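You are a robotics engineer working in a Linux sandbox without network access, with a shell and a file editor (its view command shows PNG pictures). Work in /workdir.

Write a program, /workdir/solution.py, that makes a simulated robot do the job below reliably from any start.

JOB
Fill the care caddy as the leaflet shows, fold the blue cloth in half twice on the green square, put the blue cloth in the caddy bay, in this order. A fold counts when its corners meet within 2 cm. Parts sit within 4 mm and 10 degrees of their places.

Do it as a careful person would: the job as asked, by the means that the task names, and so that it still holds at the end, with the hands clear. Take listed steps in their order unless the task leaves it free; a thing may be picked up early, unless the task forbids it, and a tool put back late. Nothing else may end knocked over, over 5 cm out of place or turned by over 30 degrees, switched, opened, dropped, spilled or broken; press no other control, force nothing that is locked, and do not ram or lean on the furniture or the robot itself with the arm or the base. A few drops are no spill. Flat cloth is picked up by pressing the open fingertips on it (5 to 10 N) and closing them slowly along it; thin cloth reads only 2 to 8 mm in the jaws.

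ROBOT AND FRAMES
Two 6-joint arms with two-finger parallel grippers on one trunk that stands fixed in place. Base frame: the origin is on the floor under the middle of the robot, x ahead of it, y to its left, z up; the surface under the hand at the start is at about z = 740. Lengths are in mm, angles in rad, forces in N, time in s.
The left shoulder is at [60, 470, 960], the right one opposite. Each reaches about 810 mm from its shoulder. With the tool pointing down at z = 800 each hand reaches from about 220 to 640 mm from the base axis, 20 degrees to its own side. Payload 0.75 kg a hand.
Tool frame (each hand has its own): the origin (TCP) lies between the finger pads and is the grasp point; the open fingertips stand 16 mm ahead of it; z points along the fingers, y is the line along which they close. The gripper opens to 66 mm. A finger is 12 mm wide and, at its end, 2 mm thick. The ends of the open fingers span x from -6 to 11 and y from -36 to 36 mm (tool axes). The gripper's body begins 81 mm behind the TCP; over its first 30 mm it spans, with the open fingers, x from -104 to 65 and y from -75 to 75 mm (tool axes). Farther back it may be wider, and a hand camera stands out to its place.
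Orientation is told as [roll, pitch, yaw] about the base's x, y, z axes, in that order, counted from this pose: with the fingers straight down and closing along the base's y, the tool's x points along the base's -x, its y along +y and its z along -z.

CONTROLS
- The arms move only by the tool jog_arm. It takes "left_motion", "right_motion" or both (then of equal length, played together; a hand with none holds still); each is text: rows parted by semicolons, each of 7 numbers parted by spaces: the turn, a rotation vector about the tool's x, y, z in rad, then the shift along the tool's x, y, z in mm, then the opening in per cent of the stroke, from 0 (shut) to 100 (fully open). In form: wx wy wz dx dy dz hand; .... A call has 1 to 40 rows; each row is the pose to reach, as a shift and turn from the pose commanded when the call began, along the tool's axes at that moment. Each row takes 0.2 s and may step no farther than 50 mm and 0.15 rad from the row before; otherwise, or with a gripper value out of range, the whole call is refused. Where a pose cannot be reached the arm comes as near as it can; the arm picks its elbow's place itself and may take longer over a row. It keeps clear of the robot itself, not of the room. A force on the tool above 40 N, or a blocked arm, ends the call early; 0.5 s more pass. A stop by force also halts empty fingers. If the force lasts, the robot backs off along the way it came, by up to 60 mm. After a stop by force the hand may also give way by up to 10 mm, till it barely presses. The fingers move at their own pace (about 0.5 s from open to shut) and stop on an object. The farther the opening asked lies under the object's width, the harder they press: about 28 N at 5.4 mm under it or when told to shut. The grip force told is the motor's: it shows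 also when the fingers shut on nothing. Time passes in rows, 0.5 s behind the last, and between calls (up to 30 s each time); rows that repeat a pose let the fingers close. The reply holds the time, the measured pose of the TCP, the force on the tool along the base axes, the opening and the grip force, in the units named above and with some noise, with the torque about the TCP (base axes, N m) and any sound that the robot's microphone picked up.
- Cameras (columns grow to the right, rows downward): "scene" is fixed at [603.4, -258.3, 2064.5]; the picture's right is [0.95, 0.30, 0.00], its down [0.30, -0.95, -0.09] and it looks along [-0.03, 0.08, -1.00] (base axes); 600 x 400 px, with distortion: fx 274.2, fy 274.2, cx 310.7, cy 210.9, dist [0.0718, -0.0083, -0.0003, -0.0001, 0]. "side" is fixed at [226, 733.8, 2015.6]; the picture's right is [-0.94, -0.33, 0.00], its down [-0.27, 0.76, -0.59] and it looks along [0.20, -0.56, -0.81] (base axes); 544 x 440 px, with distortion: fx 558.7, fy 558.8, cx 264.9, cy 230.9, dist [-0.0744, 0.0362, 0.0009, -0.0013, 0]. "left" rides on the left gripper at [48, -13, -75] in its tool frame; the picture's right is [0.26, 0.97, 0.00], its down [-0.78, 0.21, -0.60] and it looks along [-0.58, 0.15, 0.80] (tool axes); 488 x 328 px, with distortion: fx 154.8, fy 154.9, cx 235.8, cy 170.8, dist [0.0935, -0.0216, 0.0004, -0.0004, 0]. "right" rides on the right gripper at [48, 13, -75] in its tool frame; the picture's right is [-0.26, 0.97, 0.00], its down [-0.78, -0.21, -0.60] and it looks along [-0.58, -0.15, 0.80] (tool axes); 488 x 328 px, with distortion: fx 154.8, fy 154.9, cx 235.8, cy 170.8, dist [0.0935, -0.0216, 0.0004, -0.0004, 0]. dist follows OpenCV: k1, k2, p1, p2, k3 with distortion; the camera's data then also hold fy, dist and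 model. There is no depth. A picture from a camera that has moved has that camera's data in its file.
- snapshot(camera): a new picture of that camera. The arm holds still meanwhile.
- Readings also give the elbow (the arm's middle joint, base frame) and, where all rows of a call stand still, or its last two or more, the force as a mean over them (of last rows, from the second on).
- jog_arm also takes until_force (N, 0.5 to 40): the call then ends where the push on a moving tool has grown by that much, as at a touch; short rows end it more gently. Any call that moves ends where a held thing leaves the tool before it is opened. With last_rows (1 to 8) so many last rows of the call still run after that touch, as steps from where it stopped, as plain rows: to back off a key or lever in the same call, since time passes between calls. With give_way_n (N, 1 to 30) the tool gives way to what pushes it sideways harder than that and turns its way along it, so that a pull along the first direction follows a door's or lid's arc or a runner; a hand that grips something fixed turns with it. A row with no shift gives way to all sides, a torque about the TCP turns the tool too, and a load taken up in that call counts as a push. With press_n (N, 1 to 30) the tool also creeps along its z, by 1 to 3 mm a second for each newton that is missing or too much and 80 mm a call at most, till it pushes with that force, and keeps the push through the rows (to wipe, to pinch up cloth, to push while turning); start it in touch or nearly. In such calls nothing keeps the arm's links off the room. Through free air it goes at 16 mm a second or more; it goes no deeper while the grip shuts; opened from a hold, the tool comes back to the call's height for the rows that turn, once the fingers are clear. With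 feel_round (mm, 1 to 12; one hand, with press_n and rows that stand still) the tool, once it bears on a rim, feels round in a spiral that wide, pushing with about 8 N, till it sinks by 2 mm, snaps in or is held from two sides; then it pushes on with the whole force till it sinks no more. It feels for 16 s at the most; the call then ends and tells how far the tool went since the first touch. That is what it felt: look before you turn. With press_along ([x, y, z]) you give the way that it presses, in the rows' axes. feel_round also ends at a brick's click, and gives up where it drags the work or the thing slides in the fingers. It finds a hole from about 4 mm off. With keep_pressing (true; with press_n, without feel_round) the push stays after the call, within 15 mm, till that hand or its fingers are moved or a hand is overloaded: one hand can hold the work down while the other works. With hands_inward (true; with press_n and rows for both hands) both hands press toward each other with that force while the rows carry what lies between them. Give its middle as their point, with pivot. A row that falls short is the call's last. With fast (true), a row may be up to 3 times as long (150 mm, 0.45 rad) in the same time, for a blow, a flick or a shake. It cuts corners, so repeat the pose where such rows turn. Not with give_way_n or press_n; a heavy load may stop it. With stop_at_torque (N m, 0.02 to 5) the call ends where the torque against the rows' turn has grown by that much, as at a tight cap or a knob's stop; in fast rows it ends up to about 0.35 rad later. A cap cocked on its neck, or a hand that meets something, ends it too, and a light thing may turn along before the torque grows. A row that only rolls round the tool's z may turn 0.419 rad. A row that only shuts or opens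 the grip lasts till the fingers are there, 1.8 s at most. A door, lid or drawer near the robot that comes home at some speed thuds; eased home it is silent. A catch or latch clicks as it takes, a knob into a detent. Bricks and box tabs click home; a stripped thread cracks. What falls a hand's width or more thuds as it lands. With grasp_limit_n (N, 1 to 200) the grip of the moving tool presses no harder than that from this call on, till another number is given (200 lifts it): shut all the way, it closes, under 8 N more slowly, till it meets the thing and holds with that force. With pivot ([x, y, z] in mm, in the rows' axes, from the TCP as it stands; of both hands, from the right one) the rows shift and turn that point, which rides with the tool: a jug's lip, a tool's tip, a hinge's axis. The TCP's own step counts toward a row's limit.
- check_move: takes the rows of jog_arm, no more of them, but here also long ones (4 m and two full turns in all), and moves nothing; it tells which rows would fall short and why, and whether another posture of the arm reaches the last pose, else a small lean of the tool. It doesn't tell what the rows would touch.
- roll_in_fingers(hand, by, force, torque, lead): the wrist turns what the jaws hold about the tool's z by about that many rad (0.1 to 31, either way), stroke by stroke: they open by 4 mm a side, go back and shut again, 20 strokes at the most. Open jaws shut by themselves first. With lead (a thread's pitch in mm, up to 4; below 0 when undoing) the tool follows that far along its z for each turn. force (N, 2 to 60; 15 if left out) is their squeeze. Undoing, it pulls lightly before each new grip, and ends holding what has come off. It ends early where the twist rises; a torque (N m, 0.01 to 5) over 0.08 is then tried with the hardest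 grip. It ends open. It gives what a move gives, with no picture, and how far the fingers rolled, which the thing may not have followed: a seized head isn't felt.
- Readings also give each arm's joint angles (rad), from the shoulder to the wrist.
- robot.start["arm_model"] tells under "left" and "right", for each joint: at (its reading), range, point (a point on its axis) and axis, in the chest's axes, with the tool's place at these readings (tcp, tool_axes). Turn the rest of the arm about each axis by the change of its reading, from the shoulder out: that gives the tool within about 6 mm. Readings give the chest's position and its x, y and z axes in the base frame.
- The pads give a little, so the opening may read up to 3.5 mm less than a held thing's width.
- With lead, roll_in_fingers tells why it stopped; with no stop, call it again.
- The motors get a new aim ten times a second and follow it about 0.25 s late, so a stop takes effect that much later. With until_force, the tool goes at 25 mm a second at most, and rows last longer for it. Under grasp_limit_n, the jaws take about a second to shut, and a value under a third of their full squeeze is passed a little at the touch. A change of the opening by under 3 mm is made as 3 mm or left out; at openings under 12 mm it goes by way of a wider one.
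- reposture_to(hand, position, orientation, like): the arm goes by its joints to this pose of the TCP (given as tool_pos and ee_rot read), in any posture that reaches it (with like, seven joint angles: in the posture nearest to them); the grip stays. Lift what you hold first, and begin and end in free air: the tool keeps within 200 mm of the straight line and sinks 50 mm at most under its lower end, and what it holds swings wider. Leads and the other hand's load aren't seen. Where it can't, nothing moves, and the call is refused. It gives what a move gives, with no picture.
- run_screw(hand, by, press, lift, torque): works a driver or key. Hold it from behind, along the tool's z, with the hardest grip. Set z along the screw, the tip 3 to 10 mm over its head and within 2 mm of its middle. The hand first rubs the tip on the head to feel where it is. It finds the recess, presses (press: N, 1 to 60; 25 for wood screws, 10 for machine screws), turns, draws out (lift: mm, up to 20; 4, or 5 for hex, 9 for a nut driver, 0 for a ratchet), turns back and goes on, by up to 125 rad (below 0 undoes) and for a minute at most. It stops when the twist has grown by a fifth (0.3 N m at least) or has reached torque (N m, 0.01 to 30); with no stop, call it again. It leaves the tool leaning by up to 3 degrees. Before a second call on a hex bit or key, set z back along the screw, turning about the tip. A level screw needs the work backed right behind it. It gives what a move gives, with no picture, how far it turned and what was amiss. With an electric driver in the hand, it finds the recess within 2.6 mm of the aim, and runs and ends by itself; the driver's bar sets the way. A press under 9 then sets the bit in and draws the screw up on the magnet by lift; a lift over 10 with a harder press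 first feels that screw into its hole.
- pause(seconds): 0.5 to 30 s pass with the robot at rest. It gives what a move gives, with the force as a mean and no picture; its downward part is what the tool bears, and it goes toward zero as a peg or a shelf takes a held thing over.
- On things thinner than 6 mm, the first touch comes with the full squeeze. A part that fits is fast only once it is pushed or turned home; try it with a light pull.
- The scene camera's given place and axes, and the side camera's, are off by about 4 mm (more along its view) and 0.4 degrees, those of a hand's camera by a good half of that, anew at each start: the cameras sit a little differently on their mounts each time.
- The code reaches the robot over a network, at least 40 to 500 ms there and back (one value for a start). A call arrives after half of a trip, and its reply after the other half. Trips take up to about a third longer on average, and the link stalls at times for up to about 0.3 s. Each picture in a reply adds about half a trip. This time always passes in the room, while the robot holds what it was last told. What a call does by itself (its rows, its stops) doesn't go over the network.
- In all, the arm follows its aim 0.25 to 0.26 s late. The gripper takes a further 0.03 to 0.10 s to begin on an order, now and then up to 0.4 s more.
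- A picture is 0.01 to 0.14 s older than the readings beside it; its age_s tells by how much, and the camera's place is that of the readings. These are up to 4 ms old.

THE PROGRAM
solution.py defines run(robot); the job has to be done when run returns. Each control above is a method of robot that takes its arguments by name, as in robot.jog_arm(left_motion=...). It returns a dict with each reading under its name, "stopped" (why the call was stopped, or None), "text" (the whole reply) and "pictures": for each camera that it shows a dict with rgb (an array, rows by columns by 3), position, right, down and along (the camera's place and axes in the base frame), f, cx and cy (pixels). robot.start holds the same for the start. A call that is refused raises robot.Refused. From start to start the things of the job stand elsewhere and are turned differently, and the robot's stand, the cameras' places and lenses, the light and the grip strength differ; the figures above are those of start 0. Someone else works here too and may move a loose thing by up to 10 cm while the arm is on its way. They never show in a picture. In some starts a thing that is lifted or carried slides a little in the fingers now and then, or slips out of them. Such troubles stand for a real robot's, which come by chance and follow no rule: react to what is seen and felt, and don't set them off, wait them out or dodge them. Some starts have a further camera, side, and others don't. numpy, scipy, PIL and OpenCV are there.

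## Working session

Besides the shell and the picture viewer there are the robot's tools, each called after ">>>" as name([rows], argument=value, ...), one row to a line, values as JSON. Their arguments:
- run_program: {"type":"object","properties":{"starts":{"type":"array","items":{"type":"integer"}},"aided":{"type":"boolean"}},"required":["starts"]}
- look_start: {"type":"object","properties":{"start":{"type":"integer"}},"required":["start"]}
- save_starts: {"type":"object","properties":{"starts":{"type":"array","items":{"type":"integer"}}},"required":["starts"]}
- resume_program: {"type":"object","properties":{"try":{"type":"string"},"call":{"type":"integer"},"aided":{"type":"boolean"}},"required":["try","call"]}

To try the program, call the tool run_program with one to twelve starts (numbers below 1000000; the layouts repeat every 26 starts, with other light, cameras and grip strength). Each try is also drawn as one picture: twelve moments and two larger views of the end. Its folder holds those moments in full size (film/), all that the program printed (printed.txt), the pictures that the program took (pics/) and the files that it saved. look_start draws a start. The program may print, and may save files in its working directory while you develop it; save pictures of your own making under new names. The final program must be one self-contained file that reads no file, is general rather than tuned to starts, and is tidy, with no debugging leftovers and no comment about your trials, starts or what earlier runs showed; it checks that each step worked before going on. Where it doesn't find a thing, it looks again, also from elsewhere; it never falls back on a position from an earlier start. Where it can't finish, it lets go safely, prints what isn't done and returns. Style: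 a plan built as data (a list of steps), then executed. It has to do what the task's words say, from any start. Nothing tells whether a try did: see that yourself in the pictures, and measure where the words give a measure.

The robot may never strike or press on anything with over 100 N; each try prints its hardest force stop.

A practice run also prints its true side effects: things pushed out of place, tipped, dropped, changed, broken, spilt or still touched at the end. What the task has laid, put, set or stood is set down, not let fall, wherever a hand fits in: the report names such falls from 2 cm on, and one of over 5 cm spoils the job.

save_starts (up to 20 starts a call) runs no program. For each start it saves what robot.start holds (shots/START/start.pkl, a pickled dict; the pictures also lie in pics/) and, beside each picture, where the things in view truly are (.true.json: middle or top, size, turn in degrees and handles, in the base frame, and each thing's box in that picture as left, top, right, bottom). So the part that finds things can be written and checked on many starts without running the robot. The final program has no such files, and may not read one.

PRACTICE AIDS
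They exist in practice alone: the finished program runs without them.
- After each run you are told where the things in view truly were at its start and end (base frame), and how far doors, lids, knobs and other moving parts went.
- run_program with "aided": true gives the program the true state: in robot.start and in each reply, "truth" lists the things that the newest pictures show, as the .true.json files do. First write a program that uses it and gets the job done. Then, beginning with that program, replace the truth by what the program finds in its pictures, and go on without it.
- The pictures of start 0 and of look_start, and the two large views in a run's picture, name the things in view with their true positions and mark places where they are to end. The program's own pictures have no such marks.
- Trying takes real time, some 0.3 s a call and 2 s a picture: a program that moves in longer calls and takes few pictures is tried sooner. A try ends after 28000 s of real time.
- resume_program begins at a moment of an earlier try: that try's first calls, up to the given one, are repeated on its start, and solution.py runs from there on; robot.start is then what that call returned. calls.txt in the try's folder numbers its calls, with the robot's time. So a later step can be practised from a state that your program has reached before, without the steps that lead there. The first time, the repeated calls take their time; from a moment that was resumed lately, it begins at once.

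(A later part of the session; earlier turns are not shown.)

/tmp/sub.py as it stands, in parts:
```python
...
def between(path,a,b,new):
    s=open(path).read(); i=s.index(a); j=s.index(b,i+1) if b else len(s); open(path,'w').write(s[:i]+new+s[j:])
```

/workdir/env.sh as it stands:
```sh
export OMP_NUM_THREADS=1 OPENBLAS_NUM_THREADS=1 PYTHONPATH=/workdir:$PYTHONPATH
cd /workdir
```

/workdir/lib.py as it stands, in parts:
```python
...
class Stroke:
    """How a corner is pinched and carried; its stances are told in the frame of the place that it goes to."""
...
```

```bash
cd /workdir; . ./env.sh; python - <<'E'
from dev.sub import *
between('src/80_folding.py','FIRST_FOLD = Stroke(','SECOND_FOLD','''FIRST_FOLD = Stroke(135, (-10, 34), 2, [(137, 145, 50, 155, 0), (-14, 136, 60, 165, 0), (-4, 80, 90, 190, 0),
                                        (-4, 20, 24, 220, 0), (112, 88, 152, 210, 0), (25, 58, 118, 215, 0),
                                        (8, 32, 48, 222, 8), (14, 20, 14, 225, 25)], (5, 6, 7, 8), 151, aside=7)
''')
E
sed -n 1,14p src/80_folding.py; cat src/50_parts.py src/55_bench.py
```

```text
# ---------------------------------------------------------------- folding the cloth and stowing it

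# The left far corner is drawn across the cloth, which turns the right one over too; then it is lifted
# again to let the flap fall smooth, and laid on the left near corner.
FIRST_FOLD = Stroke(135, (-10, 34), 2, [(137, 145, 50, 155, 0), (-14, 136, 60, 165, 0), (-4, 80, 90, 190, 0),
                                        (-4, 20, 24, 220, 0), (112, 88, 152, 210, 0), (25, 58, 118, 215, 0),
                                        (8, 32, 48, 222, 8), (14, 20, 14, 225, 25)], (5, 6, 7, 8), 151, aside=7)
SECOND_FOLD = Stroke(135, (-16, 44), 4, [(210, 60, 90, 145, 0), (130, 110, 100, 165, 0), (50, 100, 80, 195, 0),
                                         (35, 50, 60, 215, 0), (22, 22, 22, 225, 15)], (4, 5), thickness=2.15)
AIMS = np.array([(5, 5), (2, 1)])  # where the upper corners should lie on the lower ones; the second fold draws them out a little
CLOSE_ENOUGH = 17.5               # the gap up to which they are left as they are
MEETING = 20.0                    # the gap up to which a fold counts


# ---------------------------------------------------------------- the parts and how they are found

HUES = {"red": (2, 12), "orange": (34, 8), "yellow": (46, 7), "green": (143, 18), "purple": (266, 18),
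        "blue": (213, 16)}        # middle and spread, in degrees


def likeness(rgb, colour):
    """How surely each pixel has this colour, from 0 to 1."""
    hue, saturation, value = np.moveaxis(cv2.cvtColor(np.float32(rgb), cv2.COLOR_RGB2HSV), -1, 0)
    if colour == "dark":
        return np.clip((0.6 - value) * 5, 0, 1) * np.clip((0.45 - saturation) * 5, 0, 1)
    middle, spread = HUES[colour]
    return np.exp(-0.5 * (((hue - middle + 180) % 360 - 180) / spread) ** 2) * np.clip((saturation - 0.2) * 5, 0, 1)


@dataclass(eq=False)
class Part:
    """A round thing; its frame has its origin in its foot and z along its axis."""
    name: str
    profile: list                 # from the foot's middle on: radius, height, colour of the face up to there
    marks: list                   # heights on the axis with the colour that shows there
    bodies: list                  # the cylinders that enclose it: radius, height
    grip: float                   # the height at which it is held
    pose: np.ndarray = None
    home: bool = False
    mishaps: list = field(default_factory=list)      # the arms and tilts with which a move of it went wrong

    @property
    def radius(self):
        return self.bodies[0][0]

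    @property
    def height(self):
        return self.bodies[-1][1]

    @property
    def upright(self):
        return self.pose[2, 2] > 0.8

    def middle(self, frame=None):
        return apply(self.pose if frame is None else frame, UP * self.grip)

    def blocks(self, frame=None):
        frame = self.pose if frame is None else frame
        return [Block(frame @ pose(UP * height / 2), (radius, height / 2), round=True) for radius, height in self.bodies]

    def edges(self, eye):
        """The outlines of its coloured faces as seen from this point of its frame."""
        corners = np.array([(0, 0)] + [step[:2] for step in self.profile], float)
        colours = [step[2] for step in self.profile]
        slopes = unit(np.diff(corners, axis=0))
        around, found = circle(28), []

        def at(direction, section):
            return section[0] * direction + section[1] * UP

        def facing(k):
            return np.sum(unit(eye - at(around, corners[k])) * at(around, (slopes[k, 1], -slopes[k, 0])), 1)

        for k, colour in enumerate(colours):
            if colour is None:
                continue
            for other, corner, sign in ((k - 1, k, -1), (k + 1, k + 1, 1)):
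                if 0 <= other < len(colours):
                    rim_points = Edges.of(at(around, corners[corner]), np.cross(UP, around), sign * at(around, slopes[k]), colour)
                    found.append(rim_points.only((facing(k) > 0) & (facing(other) <= 0) if colours[other] == colour else
                                                 facing(k) > 0.2))
            (radius, height), (outward, upward) = corners[k], slopes[k]
            across = upward * np.hypot(*eye[:2])
            towards = radius * upward + (eye[2] - height) * outward
            if abs(towards) < 0.9 * abs(across):
                for side in (-1, 1):
                    direction = level(bearing(eye) + side * np.degrees(np.arccos(towards / across)))
                    count = int(norm(corners[k + 1] - corners[k]) / 2.5)
                    points = np.linspace(at(direction, corners[k]), at(direction, corners[k + 1]), count + 2)[1:-1]
                    found.append(Edges.of(points, at(direction, slopes[k]), at(direction, (upward, -outward)), colour))
        return Edges.join(found)


def make_parts():
    parts = [
        Part("tub", [(22.2, 0, None), (22.2, 17, None), (22.2, 36, "green"), (22.2, 46.4, None), (17.9, 46.4, None),
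                     (0, 46.4, "orange")], [(25, "green"), (46, "orange")], [(22, 48)], 38),
        Part("lid", [(23.9, 0.5, "green"), (23.9, 13, "green"), (0, 13, "green")], [(7, "green")], [(24, 13)], 6.5),
        Part("bottle", [(15.9, 0, "orange"), (15.9, 19.7, "orange"), (15.9, 47, None), (15.9, 54.3, "orange"),
                        (5.8, 69.2, "orange"), (0, 69.2, None)], [(8, "orange"), (58, "orange")], [(16, 66), (7, 90)], 45),
        Part("cap", [(9, 0, "dark"), (9, 21, "dark"), (6.5, 25, "dark"), (0, 25, "dark")],
             [(6, "dark"), (19, "dark")], [(9, 25)], 13)]
    parts += [Part(colour, [(9.8, 0, colour), (9.8, 49.4, colour), (4.6, 54.3, colour), (0, 54.3, colour)],
                   [(10, colour), (27, colour), (44, colour)], [(10, 54), (bristles, 107)], 45)
              for colour, bristles in zip(RING_COLOURS, (8.5, 6.5, 4.5))]
    return {part.name: part for part in parts}


def lying_pose(part, heading):
    return pose(UP * part.radius, turn([0, 0, np.radians(heading)]) @ turn([0, np.pi / 2, 0]))


def resting_spread(frame, across=8.0):
    """How far a thing that stands or lies on something may be off a guess."""
    return (across, across, 1.5, 0.7, 0.7, 0.0) if frame[2, 2] > 0.8 else (across, across, 1.5, 1.5, 1.5, 15.0)


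def candidates(part, pictures, grid, count=5):
    """The poses on the grid at which the part's colours show on its axis and not beside it."""
    step, slices = grid[1, 0, 0] - grid[0, 0, 0], {}

    def seen(colour, point):
        height = round(point[2])
        if (colour, height) not in slices:
            total, views = 0, 0
            for picture in pictures:
                pixels = picture.pixels(grid + UP * height)
                weight = picture.shows(pixels) / np.sum((grid - picture.eye) ** 2, -1) * 300 ** 2
                total, views = total + weight * picture.sample(likeness(picture.rgb, colour), pixels), views + weight
            slices[colour, height] = ndimage.gaussian_filter(total / (views + 0.2), part.radius / 3 / step)
        return np.roll(slices[colour, height], -np.round(point[:2] / step).astype(int), (0, 1))

    found = []
    for frames in ([np.eye(4)], [lying_pose(part, heading) for heading in range(0, 360, 20)]):
        frames = [shifted(frame, -part.middle(frame) * [1, 1, 0]) for frame in frames]
        scores = []
        for frame in frames:
            beside = [way for way in circle(8) @ frame[:3, :3].T if abs(way[2]) < 0.1]
            scores.append(np.mean([seen(colour, mark) - np.mean([seen(colour, mark + (part.radius + 8) * way) for way in beside], 0)
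                                   for height, colour in part.marks for mark in [apply(frame, UP * height)]], 0))
        best, which = np.max(scores, 0), np.argmax(scores, 0)
        peaks = np.argwhere((best == ndimage.maximum_filter(best, int(25 / step))) & (best > max(0.06, 0.3 * best.max())))
        for i, j in sorted(peaks, key=lambda peak: -best[tuple(peak)])[:count]:
            found.append(shifted(frames[which[i, j]], grid[i, j]))
    return found


def agreement(part, frame, pictures):
    """The share of the part's outline that shows as an edge with its colour just inside and another just outside."""
    fitting = visible = 0
    for picture in pictures:
        edges = part.edges(apply(inverse(frame), picture.eye)).moved(frame)
        if not len(edges.points):
            continue
        hits, at = picture.find_edges(edges, 1.5), picture.pixels(edges.points)
        sides = picture.sample(picture.rgb, np.array([at - 1.5 * hits.across, at + 2.5 * hits.across]))
        inside, outside = sum(likeness(sides, colour) * np.all(edges.colours == SIGNALS[colour], 1)
                              for colour in {step[2] for step in part.profile if step[2]})
        close = np.abs(np.sum((at - hits.pixels) * hits.across, 1)) < 1.0
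        weight = (200 / max(norm(picture.eye - frame[:3, 3]), 200)) ** 2
        fitting += weight * np.sum(hits.found * close * np.clip(2 * (inside - outside), 0, 1))
        visible += weight * hits.visible.sum()
    return fitting / max(visible, 12)


def end_for_end(part, frame):
    """A lying part's pose with its coloured length turned round."""
    middle = np.mean([height for height, _ in part.marks])
    return frame @ pose(2 * middle * UP, np.diag([1.0, -1.0, -1.0]))


def right_way_round(part, frame, pictures):
    """From -1 to 1, how surely a lying cap's black mouth or a brush's bristles are at the end where the pose has them."""
    votes = 0.0
    for picture, (sign, way) in itertools.product(pictures, ((1, frame), (-1, end_for_end(part, frame)))):
        if part.name == "cap":
            facing = unit(way[:3, 3] - picture.eye) @ way[:3, 2]
            patches = picture.pixels(apply(way, np.vstack([2 * circle(8), 4.5 * circle(8)])[:, None] + 1.5 * circle(4)))
            body = picture.pixels(apply(way, 4 * circle(4)[:, None] + np.arange(8, 21, 2)[:, None] * UP))
            if facing > 0.35 and picture.shows(patches).all() and picture.shows(body).all():
                darkest = picture.sample(picture.rgb, patches).mean((1, 2)).min() / np.median(picture.sample(picture.rgb, body))
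                votes += sign * 3 * (facing - 0.25) * np.clip((0.45 - darkest) * 6, -0.7, 1)
        elif part.name in RING_COLOURS:
            axis = apply(way, np.arange(76, 102, 3)[:, None] * UP)
            aside = 13 * unit(np.cross(axis - picture.eye, way[:3, 2]))
            pixels = picture.pixels(np.array([axis, axis + aside, axis - aside]))
            if picture.shows(pixels).all():
                on, *beside = picture.sample(picture.rgb, pixels)
                votes += sign * 2 * np.median(np.min(np.linalg.norm(beside - on, axis=-1), 0))
    return float(np.clip(votes, -1, 1))


def search(part, pictures, grid):
    """The part's possible poses in these pictures with their scores, the best first."""
    results = []
    for guess in candidates(part, pictures, grid):
        pair = []
        for frame in [guess] if guess[2, 2] > 0.5 else [guess, end_for_end(part, guess)]:
            frame, _ = fit(part.edges, frame, pictures, resting_spread(frame), (5, 4, 3, 2, 1.5))
            score = agreement(part, frame, pictures)
            pair.append((score + 0.3 * (frame[2, 2] < 0.5) * right_way_round(part, frame, pictures), score, frame))
        results.append(max(pair, key=lambda option: option[0])[1:])
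    return sorted(results, key=lambda result: -result[0] - 0.1 * (result[1][2, 2] > 0.5 and part.name != "cap"))


# ---------------------------------------------------------------- what is known about the bench

SEATS = {"lid": ("tub", 40.0), "cap": ("bottle", 70.0)}      # what they go on, and the height of their foot on it
LEAST_SCORE = {"cap": 0.68, "tub": 0.33, "bottle": 0.36}     # the agreement from which a part counts as found


class Bench:
    """The arms and the things on the table, as last seen."""

    def __init__(self, robot):
        self.robot = robot
        self.left, self.right = self.arms = Arm(robot, "left"), Arm(robot, "right")
        self.parts = make_parts()
        self.caddy = self.square = self.leaflet = self.cloth = self.stack = self.busy = None

    def calibrate(self):
        calibration = calibrate(self.robot, self.left, self.right)
        self.caddy, self.square = calibration.caddy, calibration.square
        self.leaflet = leaflet_block(self.caddy)

    def use(self, arm):
        """Give the table to this arm."""
        if self.busy not in (None, arm):
            park(self.busy)
        self.busy = arm

    def goal(self, part):
        """The pose in which the leaflet shows the part."""
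        if part.name in SEATS:
            seat, height = SEATS[part.name]
            return pose(apply(self.parts[seat].pose, height * UP))
        return self.caddy @ pose([*HOLES[part.name][:2], FLOOR - DECK])

    def sight_caddy(self, picture):
        """The caddy's pose as this picture shows it; what is in the caddy is kept in step with it."""
        seen, share = fit(caddy_edges, self.caddy, [picture], (3, 3, 2, 0.3, 0.3, 0.7), (5, 3.5, 2.5, 1.5))
        print("   caddy %.2f" % share, (seen - self.caddy)[:3, 3], np.degrees(turn_vector(seen @ inverse(self.caddy))))
        if share < 0.25:
            return self.caddy
        change = flat_pose(*seen[:2, 3], np.radians(bearing(seen[:3, 0])), DECK) @ inverse(self.caddy)
        self.caddy = change @ self.caddy
        for part in self.parts.values():
            part.pose = change @ part.pose if part.home else part.pose
        return seen

    def loose(self):
        return [part for part in self.parts.values() if not part.home]

    def fixtures(self):
        return ROBOT_BLOCKS + [self.leaflet, Block(self.caddy @ pose(-10 * UP), (*CADDY_HALF, 10))]

    def blocks(self, *without):
        return self.fixtures() + [block for part in self.parts.values()
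                                  if part.pose is not None and part not in without for block in part.blocks()]

    def grid(self):
        """Where loose parts are looked for."""
        x, y = self.caddy[:2, 3]
        return table_grid((x - 252, x + 130), (y - 560, y + 190), 3, TABLE)

    def view(self, arm, target, opening=STROKE, **options):
        """A picture of the target, if this arm can get one."""
        tool = best_view(arm, target, self.fixtures(), **options)
        if tool is None:
            return []
        self.use(arm)
        rise(arm)
        arm.opening = opening
        arm.swing(tool)
        return [arm.look()]

    def find(self, part, pictures):
        """The part's pose on the table, if these pictures show it where nothing else is."""
        others = [block for other in self.parts.values() if other is not part and other.home for block in other.blocks()]
        for score, frame in search(part, pictures, self.grid()):
            if score > LEAST_SCORE.get(part.name, 0.5) and clearance(part.middle(frame), self.fixtures() + others) > 0:
                return frame
        return None

    def survey(self, wanted):
        """Find the loose parts anew; look on from elsewhere while the wanted one does not show."""
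        rounds = (((-150, -340), (-150, -220), (-150, -100), (-150, 10), (-150, 110)),
                  ((-60, -430), (-70, -280), (-80, -140), (-190, -40), (-190, 70)))
        pictures = []
        for part in self.loose():
            part.pose = None
        for spots, height, lean in zip(rounds, (TRAVEL + 85, TRAVEL + 20), (0.3, 0.1)):
            for x, y in spots:
                spot = apply(self.caddy, [x, y, TABLE - DECK])
                pictures += self.view(self.right if spot[1] < -30 else self.left, spot,
                                      height=height, sight=(lean, 0, -1), gazes=(8,))
            for part in self.loose():
                part.pose = self.find(part, pictures)
            if wanted.pose is not None:
                break
        for part in self.loose():
            if part.pose is not None and not part.upright:
                self.orient(part, pictures)

    def orient(self, part, pictures):
        """Make sure which end of a lying part is which, from views along its axis if need be."""
        for arm, end in itertools.product(sorted(self.arms, key=lambda arm: arm.sign * part.pose[1, 3]), (-1, 1)):
            if abs(right_way_round(part, part.pose, pictures)) > 0.6:
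                break
            sight = end * part.pose[:3, 2] * (1.1 if part.name == "cap" else 0.3) - UP
            pictures = pictures + self.view(arm, part.middle(), height=TRAVEL - 20, sight=sight, gazes=(5, 20, 35))
            part.pose, _ = fit(part.edges, part.pose, pictures[-1:], resting_spread(part.pose, 3), (4, 2.5, 1.5))
        if right_way_round(part, part.pose, pictures) < 0:
            part.pose = end_for_end(part, part.pose)
```

```bash
cd /workdir; cat src/60_handling.py src/65_filling.py
```

```text
# ---------------------------------------------------------------- choosing how to hold a part

TILTS = [sign * tilt for tilt in (0, 10, 20, 30, 40, 50, 57, 65, 75, 90, 105, 120) for sign in (1, -1)][1:]
PICK_GAPS, RELEASE_GAP = (6.5, 14.0), 4.5         # between each opened finger and a part
EASY = 75.0                       # the cost up to which no better way is looked for


def hand_points(opening):
    return np.vstack([HAND_POINTS, finger_points(opening)])


def held_at(part, frame):
    """The point of the tool that goes on the part's axis: near the fingertips for what is low."""
    return np.array([2.5, 0, 12.0 if part.middle(frame)[2] < TABLE + 21 else 0.0])


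def holds(arm, part, frame, point, blocks, tilts=TILTS, gaps=(RELEASE_GAP,)):
    """For each tilt against its axis, the best way to hold the part at this pose: cost, tool pose and opening."""
    best, hands = {}, {opening: hand_points(opening) for opening in np.minimum(2 * (part.radius + np.array(gaps)), STROKE)}
    blocks = [block for block in blocks if block.distance(frame[:3, 3]) < 300]
    down = bearing(frame[:3, :3].T @ -UP)
    for tilt in tilts:
        for heading in range(0, 360, 12) if frame[2, 2] > 0.8 else [down + 180 * (tilt < 0)]:
            tool = frame @ tool_pose(UP * part.grip, heading, tilt) @ pose(-point)
            if tool[2, 2] > -0.2 or arm.slack(tool) < 0 or arm.slack(shifted(tool, 90 * UP)) < -6:
                continue
            body = apply(tool, HAND_POINTS)
            if body[:, 2].min() < TABLE + 10 or clearance(body, part.blocks(frame)) < 3:
                continue
            joints = np.abs(arm.joints_for(tool))
            strain = np.degrees(np.arccos(min(-tool[2, 2], 1))) / 3 + 100 / (arm.slack(tool) + 8) + 3 * joints[3] + 2 * joints[5]
            strain += 8 * part.mishaps.count((arm, tilt))
            if part.name in RING_COLOURS:        # seen from nearly along its axis, a brush's bristles hide its handle
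                eye = apply(inverse(frame) @ tool, arm.mount[:3, 3]) - UP * part.grip
                strain += 2 * max(24 - np.degrees(np.arccos(unit(eye)[2])), 0)
            for opening, points in hands.items():
                points = apply(tool, points)
                room = clearance(points, blocks)
                if room > 4 and points[:, 2].min() > TABLE - 1:
                    way = strain + 100 / room + 60 / (opening - 2 * part.radius + 3), tool, opening
                    best[tilt] = min(best.get(tilt, way), way, key=lambda option: option[0])
    return best


@dataclass
class Move:
    """A way for one arm to take a part to a pose."""
    cost: float
    arm: Arm
    part: Part
    goal: np.ndarray
    pick: np.ndarray
    place: np.ndarray
    opening: float
    tilt: float


def cheapest(moves):
    return min(filter(None, moves), key=lambda move: move.cost, default=None)


def joined(arm, part, goal, picks, places):
    return cheapest(Move(cost + places[tilt][0], arm, part, goal, pick, places[tilt][1], opening, tilt)
                    for tilt, (cost, pick, opening) in picks.items() if tilt in places)


def moves_to(arms, part, goals, blocks):
    """The best move of the part to each of these poses that one of the arms can take it to."""
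    point = held_at(part, part.pose)
    picks = {arm: holds(arm, part, part.pose, point, blocks, gaps=PICK_GAPS) for arm in arms}
    for goal in goals if any(picks.values()) else ():
        move = cheapest(joined(arm, part, goal, picks[arm], holds(arm, part, goal, point, blocks, list(picks[arm])))
                        for arm in arms if picks[arm])
        if move:
            yield move


def resting_poses(bench, part, blocks, near_y):
    """Poses of the part on the free table before the caddy, those with most room and near that y first."""
    spots = apply(bench.caddy, table_grid((-210, -134), (-420, 141), 15, TABLE - DECK).reshape(-1, 3))
    room = np.min([block.distance(spots + 30 * UP) for block in blocks], 0)
    chosen = []
    for k in np.argsort(0.3 * np.abs(spots[:, 1] - near_y) + 0.1 * spots[:, 0] - np.minimum(room, 90)):
        if room[k] > part.radius + 18 and len(chosen) < 8 and all(norm(spots[k] - spot) > 40 for spot in chosen):
            chosen.append(spots[k])
            lying = [] if part.upright else [lying_pose(part, heading) for heading in range(0, 360, 45)]
            for frame in [np.eye(4)] + lying:
                frame = shifted(frame, spots[k] - apply(frame, UP * part.height / 2) * [1, 1, 0])
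                if clearance(apply(frame, np.linspace(0, part.height, 6)[:, None] * UP), blocks) > part.radius + 10:
                    yield frame


def way_home(bench, part, blocks):
    """The move that takes the part home, or to where the left arm can take it home from."""
    left, goal, places = bench.left, bench.goal(part), {}
    best = next(moves_to([left], part, [goal], blocks), None)
    if best and best.cost < EASY:
        return best
    for count, move in enumerate(moves_to(bench.arms, part, resting_poses(bench, part, blocks, 10), blocks)):
        point = held_at(part, move.goal)
        if point[2] not in places:
            places[point[2]] = holds(left, part, goal, point, blocks)
        picks = holds(left, part, move.goal, point, blocks, list(places[point[2]]), gaps=PICK_GAPS)
        onward = joined(left, part, goal, picks, places[point[2]])
        if onward:
            move.cost = 25 + (move.cost + onward.cost) / 2
            best = cheapest([best, move])
        if best and best.cost < EASY + count / 2:
            break
    return best


def move_aside(bench, part, keep_off):
    """A move of the part to a free place outside these blocks."""
    blocks = bench.blocks(part)
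    for near_y in (bench.caddy[1, 3] + 90, part.pose[1, 3]):
        move = next(moves_to(bench.arms, part, resting_poses(bench, part, blocks + keep_off, near_y), blocks), None)
        if move:
            return move
    return None


def next_move(bench, part):
    """The next move on the part's way home; that may be to set aside a part that is in the hand's way."""
    others = sorted((other for other in bench.loose() if other is not part and other.pose is not None),
                    key=lambda other: norm(other.middle() - part.middle()))
    for count in range(min(len(others), 3) + 1):
        for hindrances in itertools.combinations(others, count):
            move = way_home(bench, part, bench.blocks(part, *hindrances))
            if move and not hindrances:
                return move
            for other in hindrances if move else ():
                aside = move_aside(bench, other, [Block(pose(part.middle(frame)), (85, 200), round=True)
                                                  for frame in (part.pose, move.goal)])
                if aside:
                    return aside
    raise Trouble(f"there is no way to take hold of the {part.name}")


# ---------------------------------------------------------------- moving parts

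def travel(arm, tool, blocks, load=np.zeros((0, 3)), speed=200):
    """Go to a pose: straight up, across at the least height that is clear of the blocks, and straight down."""
    points, start = np.vstack([hand_points(max(arm.opening, arm.width)), load]), arm.tool
    for height in np.arange(max(min(start[2, 3], TRAVEL), tool[2, 3]), TRAVEL + 160, 12):
        way = arm.arc(at_height(start, max(height, start[2, 3])), at_height(tool, height))
        swept = np.array([apply(arm.true_pose(way(s)), points) for s in np.linspace(0, 1, 25)])
        if swept[..., 2].min() > TABLE + 25 and clearance(swept, blocks) > 24:
            break
    else:
        height = max(start[2, 3], tool[2, 3], TRAVEL + 40)
    arrived = height < start[2, 3] + 2 or arm.lift(height, 0.6 * speed)
    arrived = arrived and arm.swing(at_height(tool, height), speed)
    if not (arrived and (height < tool[2, 3] + 2 or arm.lift(tool[2, 3], 0.6 * speed))):
        raise Trouble(f"the {arm.name} arm was stopped: {arm.reply['stopped'] or 'out of reach'}")


def refit(part, frame, picture, spread, axes=np.eye(3)):
    """The part's pose near this one in a close picture, and how well the picture agrees with it."""
    best, best_score = frame, 0.0
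    for reaches in ((8, 5, 3, 2, 1.5), (22, 15, 10, 7, 5, 3, 2, 1.5)):
        seen, _ = fit(part.edges, frame, [picture], spread, reaches, axes)
        score = agreement(part, seen, [picture])
        if best_score < 0.4 and score > best_score + 0.1:
            best, best_score = seen, score
    print("   refit %s %.2f" % (part.name, best_score))
    return best, best_score


def pick(bench, move):
    """Take the part as planned, after a look from above and one between the fingers; returns its pose in the tool."""
    arm, part, tool = move.arm, move.part, move.pick
    bench.use(arm)
    top = TABLE + (part.height if part.upright else 2 * part.radius)
    rise_by = max(top + 30 - apply(tool, FINGERTIP * UP)[2], 60)
    eye = (apply(tool, arm.mount[:3, 3]) - part.middle()) * [1, 1, 0]
    back = unit(eye) * max(-0.5 * rise_by * unit(eye) @ tool[:3, 2], 55 - norm(eye), 0) * (top > TABLE + 60)
    arm.opening = move.opening
    travel(arm, shifted(tool, rise_by * UP + back), bench.blocks())
    for spread in (7.0, 2.5):
        picture = arm.look()
        seen, score = refit(part, part.pose, picture, resting_spread(part.pose, spread))
        if score < 0.4 or norm(part.middle(seen) - part.middle()) > 2 * spread:
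            raise Trouble(f"the {part.name} is not where it was")
        if not part.upright and right_way_round(part, seen, [picture]) < -0.4:
            raise Trouble(f"the {part.name} lies the other way round")
        tool, part.pose = carried(tool, part.pose, seen, part.grip * UP), seen
        if spread > 5:
            if norm(back) > 8:
                arm.swing(shifted(tool, rise_by * UP), 100)
            arm.line(shifted(tool, 10 * UP), 80)
    arm.settle(tool, FINGERTIP * UP, (2.0, 2.0), tries=3)
    arm.lower(shifted(tool, UP), FINGERTIP * UP, (1.0, 2.0), step=5)
    held = inverse(arm.tool) @ part.pose
    print("   before closing", (arm.tool - tool)[:3, 3])
    arm.set_opening(0)
    print("   width", arm.width)
    if not holding(arm, part):
        arm.set_opening(move.opening)
        raise Trouble(f"the fingers did not close on the {part.name}")
    axis = held[:3, 2] * [1, 0, 1]
    return carried(held, held, pose(part.middle(held) * [1, 0, 1] - part.grip * unit(axis),
                                    np.c_[np.zeros((3, 2)), unit(axis)]))


def holding(arm, part):
    return arm.opening == 0 and 2 * part.radius - 6 < arm.width < 2 * part.radius + 3


def in_hand(part, held, picture):
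    """The held part's pose in the tool as the picture shows it, even if it has slid or turned between the fingers."""
    axes, expected = picture.tool[:3, :3], picture.tool @ held
    seen, score = refit(part, expected, picture, (1.5, 0.3, 0.7, 0.5, 3, 0.5), axes)
    for slide in (0, 5, 10) if score < 0.55 else ():
        other, better = refit(part, shifted(expected, -slide * UP), picture, (4, 0.3, 5, 0.5, 12, 0.5), axes)
        if better > score + 0.12:
            seen, score = other, better - 0.11
    print("   in hand", (inverse(picture.tool) @ seen - held)[:3, 3], np.degrees(turn_vector(inverse(picture.tool) @ seen @ inverse(held))))
    return inverse(picture.tool) @ seen if score > 0.3 else held


def carry(bench, arm, part, held, tool):
    """Take the held part through the air to this pose of the tool."""
    load = apply(held, np.vstack([part.radius * circle(8) + height * UP for height in np.linspace(0, part.height, 5)]))
    travel(arm, tool, bench.blocks(part), load, 160)
    arm.settle(tool, held[:3, 3], (2.5, 2.0), tries=2)
    if not holding(arm, part):
        raise Trouble(f"the {part.name} slipped out of the fingers")


def let_go(arm, part):
    arm.snapped = False
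    arm.line(arm.tool, 50)
    arm.set_opening(2 * (part.radius + RELEASE_GAP), 2)
    arm.lift(arm.tool[2, 3] + 35, 70)


def set_down(bench, arm, part, held, tool, goal):
    """Set the held part down on the table, holding it much as at that pose of the tool."""
    carry(bench, arm, part, held, shifted(carried(tool, tool @ held, goal), 16 * UP))
    held = in_hand(part, held, arm.look())
    arm.lower(shifted(carried(tool, tool @ held, goal), -12 * UP), held[:3, 3], (3.0, 2.0))
    let_go(arm, part)
    part.pose, score = refit(part, goal, arm.look(), resting_spread(goal, 5))
    DEBUG(bench, arm, part, None, goal)
    if score < 0.4:
        raise Trouble(f"the {part.name} is not where it was set down")


def insert(bench, move, held):
    """Lower the held part into its pocket, or press it on until it snaps; try anew where it meets the rim."""
    arm, part, pushed = move.arm, move.part, move.part.name in SEATS
    depth = bench.parts[SEATS[part.name][0]].height - SEATS[part.name][1] if pushed else DECK - FLOOR
    carry(bench, arm, part, held, shifted(carried(move.place, move.place @ held, move.goal), (depth + 14) * UP))
    for attempt in range(7):
        picture = arm.look()
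        held = in_hand(part, held, picture)
        goal = bench.sight_caddy(picture) @ inverse(bench.caddy) @ bench.goal(part)
        tool, foot, allowed = carried(move.place, move.place @ held, goal), held[:3, 3], (0.6, 2.0)

        def short():
            return (arm.tool @ held - goal)[2, 3]

        arm.lower(shifted(tool, (depth + 5) * UP), foot, allowed)
        print("   settled", arm.settle(tool, foot, allowed, tries=4), (arm.tool @ held - goal)[:3, 3])
        arm.lower(shifted(tool, -12 * UP), foot, allowed)
        print("   lowered", (arm.tool @ held - goal)[:3, 3], arm.force)
        if attempt >= 4 and short() > 0.65 * depth:
            arm.set_opening(0, 2, press_n=5, feel_round=4, press_along=list(-arm.tool[2, :3].round(4)))
            print("FELT", (arm.tool @ held - goal)[:3, 3], arm.force)
        if pushed and (short() < 0.65 * depth or attempt >= 2):
            arm.lower(shifted(tool, -12 * UP), foot, allowed, push=17 + 2 * attempt)
            print("   pushed", (arm.tool @ held - goal)[:3, 3], arm.force)
        if not holding(arm, part):
            raise Trouble(f"the {part.name} slipped out of the fingers")
        if arm.snapped or (short() < depth / 2 and (not pushed or attempt >= 3)):
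            break
        print("RETRY", part.name, (arm.tool @ held - goal)[:3, 3])
        DEBUG(bench, arm, part, held, goal)
        arm.lift(tool[2, 3] + depth + 16, 60)
    else:
        raise Trouble(f"the {part.name} does not go into its place")
    let_go(arm, part)
    part.pose, part.home = bench.goal(part), True
    seen, score = refit(part, part.pose, arm.look(), (2, 2, 2, 2, 2, 0))
    print("   seen", (seen - goal)[:3, 3], np.degrees(np.arccos(min(seen[2, 2], 1))))
    DEBUG(bench, arm, part, None, goal)


def make_move(bench, move):
    """Carry out a move; if it fails with the part still in hand, put that back where it was."""
    arm, part = move.arm, move.part
    part.mishaps.append((arm, move.tilt))
    held = pick(bench, move)
    origin, tool = part.pose, arm.tool
    try:
        if norm(move.goal - bench.goal(part)) < 1:
            insert(bench, move, held)
        else:
            set_down(bench, arm, part, held, move.place, move.goal)
    except Trouble:
        if holding(arm, part):
            set_down(bench, arm, part, held, tool, origin)
        raise
    part.mishaps.pop()


def DEBUG(*args):
    pass


def REPORT(*args):
    pass
```

```bash
cd /workdir; grep -l "slipped\|left the tool" runs/*/full.txt | tr '\n' ' '; echo; grep -c "" runs/104_*/full.txt; for f in $(grep -l "slipped" runs/*/full.txt); do echo == $f; grep -v '^  ' $f | grep -v '^==' | cut -c1-150 | head -14; done 2>/dev/null | head -120
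```

```text
runs/048_start19/full.txt runs/058_start5/full.txt runs/094_start1/full.txt runs/094_start8/full.txt runs/096_start8/full.txt runs/104_start160/full.txt runs/104_start163/full.txt runs/104_start169/full.txt runs/110_start495/full.txt 
runs/104_start156/full.txt:257
runs/104_start158/full.txt:220
runs/104_start159/full.txt:360
runs/104_start160/full.txt:50
runs/104_start162/full.txt:261
runs/104_start163/full.txt:113
runs/104_start165/full.txt:255
runs/104_start167/full.txt:135
runs/104_start168/full.txt:308
runs/104_start169/full.txt:340
runs/104_start170/full.txt:266
runs/104_start175/full.txt:291
```

```bash
cd /workdir; cat src/20_arm.py; sed -n 1,200p src/00_head.py
```

```text
# ---------------------------------------------------------------- arms

UPPER_ARM, FOREARM, HAND = 305.85, 300.0, 199.7
UPPER_ARM_RISE = 1.3748           # elevation of the upper arm at joint reading zero
STROKE = 66.0                     # opening of the gripper
JOINTS = [0, 1, 3, 4, 5, 6]       # the robot lists a seventh joint that does not move
SAG = np.radians([0.0, -0.22, -0.17, 0.0, 0.0, 0.0])        # how far a joint's aim has to lead it,
FRICTION = np.radians([0.17, 0.55, 0.3, 0.3, 0.2, 0.28])    # for its load and in the way it moves
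AGILITY = np.radians([0.3, 0.07, 0.14, 0.8, 0.8, 0.8])      # how much of a fine correction each joint takes on
MAX_ROWS = 40


class Arm:
    """One arm: its kinematics, the errors of its readings, and its motions in true coordinates."""

    def __init__(self, robot, name):
        self.robot, self.name = robot, name
        self.sign = 1 if name == "right" else -1
        model = robot.start["arm_model"][name]
        self.shoulder = np.round(robot.start["chest position"], -1) + model["point"][1]
        self.limits = np.array(model["range"])[JOINTS]
        self.errors = np.zeros(15)      # joint offsets, shift of the base, shift and turn of the camera
        self.opening, self.snapped = STROKE, False
        self.drag = 4.0                 # what friction alone reads as an upward force while the tool sinks
        self.white = white_of(robot.start["pictures"][name]["rgb"])
        self.take_readings(robot.start)
        self.command, self.doubt = self.reading, 0.2
        self.mount = self.told_mount = inverse(self.reading) @ camera_pose(robot.start["pictures"][name])

    def take_readings(self, reply):
        axes = Rotation.from_euler("xyz", reply[f"{self.name}_ee_rot"]).as_matrix() @ FINGERS_DOWN
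        self.reading = pose(reply[f"{self.name}_tool_pos"], axes)
        self.joints = np.array(reply[f"{self.name}_joint angles"])[JOINTS]
        self.width = reply[f"{self.name}_gripper_width"]
        self.force = np.array(reply[f"{self.name}_contact_force"])
        self.reply = reply

    def forward(self, joints):
        """The pose of the tool of a faultless arm at these joint angles."""
        sign = self.sign
        axes = turn([0, 0, sign * joints[0]])
        wrist = self.shoulder + axes @ turn([0, joints[1] - UPPER_ARM_RISE, 0])[:, 0] * UPPER_ARM
        axes = axes @ turn([0, joints[1] + joints[2] - np.pi / 2, 0])
        wrist = wrist + axes[:, 0] * FOREARM
        axes = axes @ turn([sign * joints[3], 0, 0]) @ turn([0, joints[4] + np.pi / 2, 0])
        axes = axes @ turn([0, 0, sign * joints[5]])
        return pose(wrist + axes[:, 2] * HAND, axes)

    def backward(self, tool):
        """The joint angles of a faultless arm for this pose, stretched out if it is too far."""
        wrist = tool[:3, 3] - HAND * tool[:3, 2] - self.shoulder
        heading = np.arctan2(wrist[1], wrist[0])
        span = np.clip(norm(wrist), 60, UPPER_ARM + FOREARM - 1)
        rise = np.arctan2(wrist[2], np.hypot(wrist[0], wrist[1]))
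        upper = rise + np.arccos((UPPER_ARM ** 2 + span ** 2 - FOREARM ** 2) / (2 * UPPER_ARM * span))
        fore = rise - np.arccos((FOREARM ** 2 + span ** 2 - UPPER_ARM ** 2) / (2 * FOREARM * span))
        axes = turn([0, 0, heading]) @ turn([0, -fore, 0])
        along, side, above = axes.T @ tool[:3, 2]
        roll, pitch = np.arctan2(side, -above), np.arccos(np.clip(along, -1, 1))
        rest = (axes @ turn([roll, 0, 0]) @ turn([0, pitch + np.pi / 2, 0])).T @ tool[:3, 0]
        shoulder = UPPER_ARM_RISE - upper
        return np.array([self.sign * heading, shoulder, np.pi / 2 - shoulder - fore,
                         self.sign * roll, pitch, self.sign * np.arctan2(rest[1], rest[0])])

    def true_pose(self, joints, errors=None):
        errors = self.errors if errors is None else errors
        return shifted(self.forward(joints + errors[:6]), errors[6:9])

    def corrected(self, reading, joints, errors=None):
        """Where the tool truly is when it is read at this pose."""
        return self.true_pose(joints, errors) @ inverse(self.forward(joints)) @ reading

    def true_mount(self, errors=None):
        errors = self.errors if errors is None else errors
        return pose(self.mount[:3, 3] + errors[9:12], turn(errors[12:15]) @ self.mount[:3, :3])

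    def joints_for(self, tool):
        """The joint readings at which the tool truly has this pose."""
        return self.backward(shifted(tool, -self.errors[6:9])) - self.errors[:6]

    @property
    def tool(self):
        return self.corrected(self.reading, self.joints)

    def heading_to(self, point):
        return bearing(np.asarray(point)[:2] - self.shoulder[:2])

    def slack(self, tool):
        """How far this pose is inside the arm's comfortable range (mm, or as much at the joints)."""
        joints = self.joints_for(tool)
        span = norm(tool[:3, 3] - HAND * tool[:3, 2] - self.shoulder - self.errors[6:9])
        room = min(np.min(joints - self.limits[:, 0]), np.min(self.limits[:, 1] - joints)) - 0.1
        wrist = min(joints[4] - 0.3, 2.2 - abs(joints[3]))
        return min(592 - span, 150 * min(room, wrist))

    def jog(self, path, openings=None, **options):
        """Send the arm through these joint readings, one for each row."""
        openings = [self.opening] * len(path) if openings is None else list(openings)
        for first in range(0, len(path), MAX_ROWS):
            rows, back = [], inverse(self.command)
            for joints, opening in zip(path[first:first + MAX_ROWS], openings[first:]):
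                goal = self.forward(joints)
                step = back @ goal
                rows.append(" ".join(f"{v:.4f}" for v in
                                     (*turn_vector(step), *step[:3, 3], 100 * opening / STROKE)))
            self.take_readings(self.robot.jog_arm(**{f"{self.name}_motion": ";".join(rows)}, **options))
            self.opening = opening
            self.snapped |= any(sound in self.reply["text"] for sound in ("snap", "click"))
            # Rows count from the robot's own aim, which it moves untold when it halts or presses.
            halted = self.reply["stopped"] or "out of reach" in self.reply["text"]
            self.command = self.reading if halted else goal
            if "press_n" in options and not halted:
                sunk = self.reading[2, 3] - 1.8 * options["press_n"] - goal[2, 3]
                along = goal[:3, :3] @ options.get("press_along", UP)
                self.command = shifted(goal, along * sunk / along[2])
            self.doubt = 1.0 if halted or "press_n" in options else self.doubt
            if halted:
                return False
        return True

    def aim(self):
        return self.backward(self.command)

    def free_move(self, way, speed):
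        """A move through free air; how far it ends from its goal tells where the robot's aim has got to."""
        arrived = self.follow(way, speed)
        if arrived:
            miss = self.reading @ inverse(self.forward(way(1)))
            self.command = blend(self.command, miss @ self.command, self.doubt)
            self.doubt = max(self.doubt / (1 + self.doubt), 0.2)
        return arrived

    def follow(self, way, speed, keep_lead=False, **options):
        """Move along way(0..1), which gives joint readings, easing in and out."""
        shares = np.linspace(0, 1, 41)
        samples = [self.forward(way(s)) for s in shares]
        times = np.cumsum([0] + [max(norm(b[:3, 3] - a[:3, 3]) / min(speed * 0.2, 44),
                                     norm(turn_vector(b @ inverse(a))) / 0.125, 1e-6)
                                 for a, b in zip(samples, samples[1:])])
        count = int(np.ceil(times[-1])) + 3
        pace = np.minimum(np.minimum(np.arange(1, count + 1), np.arange(count, 0, -1)) / 2.5, 1)
        first_lead, path = self.aim() - way(0), []
        for row, s in enumerate(np.interp(np.cumsum(pace) / pace.sum(), times / times[-1], shares)):
            moving = np.clip((way(s) - way(max(s - 0.1, 0))) / np.radians(0.1), -1, 1)
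            taken_up = 0 if keep_lead else min((row + 1) / 4, 1)
            path.append(way(s) + (1 - taken_up) * first_lead + taken_up * (SAG + moving * FRICTION))
        return self.jog(path, **options)

    def arc(self, first, last):
        """The shortest way of the joints between two poses, lifted where it would dip under its ends."""
        start, goal, heights = self.joints_for(first), self.joints_for(last), (first[2, 3], last[2, 3])

        def way(s):
            between = self.true_pose(start + s * (goal - start))
            return self.joints_for(shifted(between, UP * max(np.interp(s, (0, 1), heights) - between[2, 3], 0)))
        return way

    def swing(self, tool, speed=220):
        return self.free_move(self.arc(self.tool, tool), speed)

    def lift(self, height, speed=150):
        """Go straight up to a height."""
        tool = self.tool
        return self.free_move(lambda s: self.joints_for(shifted(tool, s * (height - tool[2, 3]) * UP)), speed)

    def trace(self, way, speed=150, **options):
        """Move the tool through the poses way(0..1), beginning where it is."""
        return self.follow(lambda s: self.joints_for(way(s)), speed, **options)

    def line(self, tool, speed=150, **options):
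        start = self.tool
        return self.trace(lambda s: blend(start, tool, s), speed, **options)

    def creep(self, shift, speed=30, **options):
        """Go on by a short straight step with the joints loaded as they are."""
        return self.line(shifted(self.tool, shift), speed, keep_lead=True, **options)

    def miss(self, tool, point, allowed, at=None):
        """How far the tool is from a pose: a point of it seen from above, and its axes, in shares of what is allowed."""
        at = self.tool if at is None else at
        across, lean = allowed
        return np.r_[(apply(tool, point) - apply(at, point))[:2] / across,
                     np.degrees(turn_vector(tool @ inverse(at))) / [lean, lean, 2.0]]

    def steer(self, tool, point, allowed, sink=0.0):
        """One step against the miss, and down by sink; the wrist, which sticks least, does the most."""
        here = self.true_pose(self.joints)
        slopes = np.array([self.miss(tool, point, allowed, here) -
                           self.miss(tool, point, allowed, self.true_pose(self.joints + 1e-3 * step))
                           for step in np.diag(AGILITY)]).T / 1e-3
        change = AGILITY * (slopes.T @ np.linalg.solve(slopes @ slopes.T + 0.1 * np.eye(5), self.miss(tool, point, allowed)))
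        change *= 0.85 * min(1, np.radians(3) / np.abs(change).max())
        if sink:
            there = self.true_pose(self.joints + change)
            change = self.joints_for(shifted(there, (apply(here, point) - apply(there, point) - sink)[2] * UP)) - self.joints
        way = np.sign(change) * (np.abs(change) > np.radians(0.06))
        lead = self.aim() - self.joints
        return self.jog([self.aim() + change + way * np.clip(0.6 * FRICTION - way * (lead - SAG), 0, 1.5 * FRICTION)])

    def settle(self, tool, point, allowed, tries=6):
        """Work off what friction leaves of the miss; allowed holds mm across and degrees of lean."""
        for _ in range(tries):
            miss = self.miss(tool, point, allowed)
            if max(norm(miss[:2]), norm(miss[2:4]), abs(miss[4])) < 1:
                return True
            self.steer(tool, point, allowed)
        return False

    def lower(self, tool, point, allowed, push=4.0, step=4.0):
        """Steer down to a pose in short steps, until it is reached, something snaps or it takes more than push (N)."""
        def gap():
            return (apply(self.tool, point) - apply(tool, point))[2]

        for _ in range(int(gap() / step + push / 2) + 6):
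            before = gap()
            if before < 1.0 or self.snapped or not self.steer(tool, point, allowed, min(before, step)):
                return
            print("      step gap %.1f drag %.1f" % (gap(), self.drag), (apply(self.tool, point) - apply(tool, point))[:2], self.force)
            if before - gap() > 0.6 * step:
                self.drag += 0.25 * np.clip(self.force[2] - self.drag, -2, 2)
            elif self.force[2] > self.drag + push:
                return

    def set_opening(self, opening, rows=1, **options):
        openings = np.linspace(self.opening, opening, rows + 1)[1:]
        return self.jog([self.aim()] * rows, openings, **options)

    def look(self):
        return Picture(self.robot.snapshot(camera=self.name)["pictures"][self.name], self)


"""Fill the care caddy, fold the blue cloth twice on the green square and lay it in the caddy's bay.

Lengths are in mm and poses are 4 x 4 matrices in the base frame, unless a name says otherwise.
"""
import contextlib
import copy
import itertools
from dataclasses import dataclass, field

import cv2
import numpy as np
from scipy import ndimage
from scipy.optimize import least_squares
from scipy.spatial.transform import Rotation

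TABLE = 740.0                     # height of the table top
DECK = TABLE + 20                 # height of the caddy's top face
FLOOR = TABLE + 4                 # height of the floor of its bay and pockets
UP = np.array([0.0, 0.0, 1.0])


class Trouble(Exception):
    """A step did not work out."""
```

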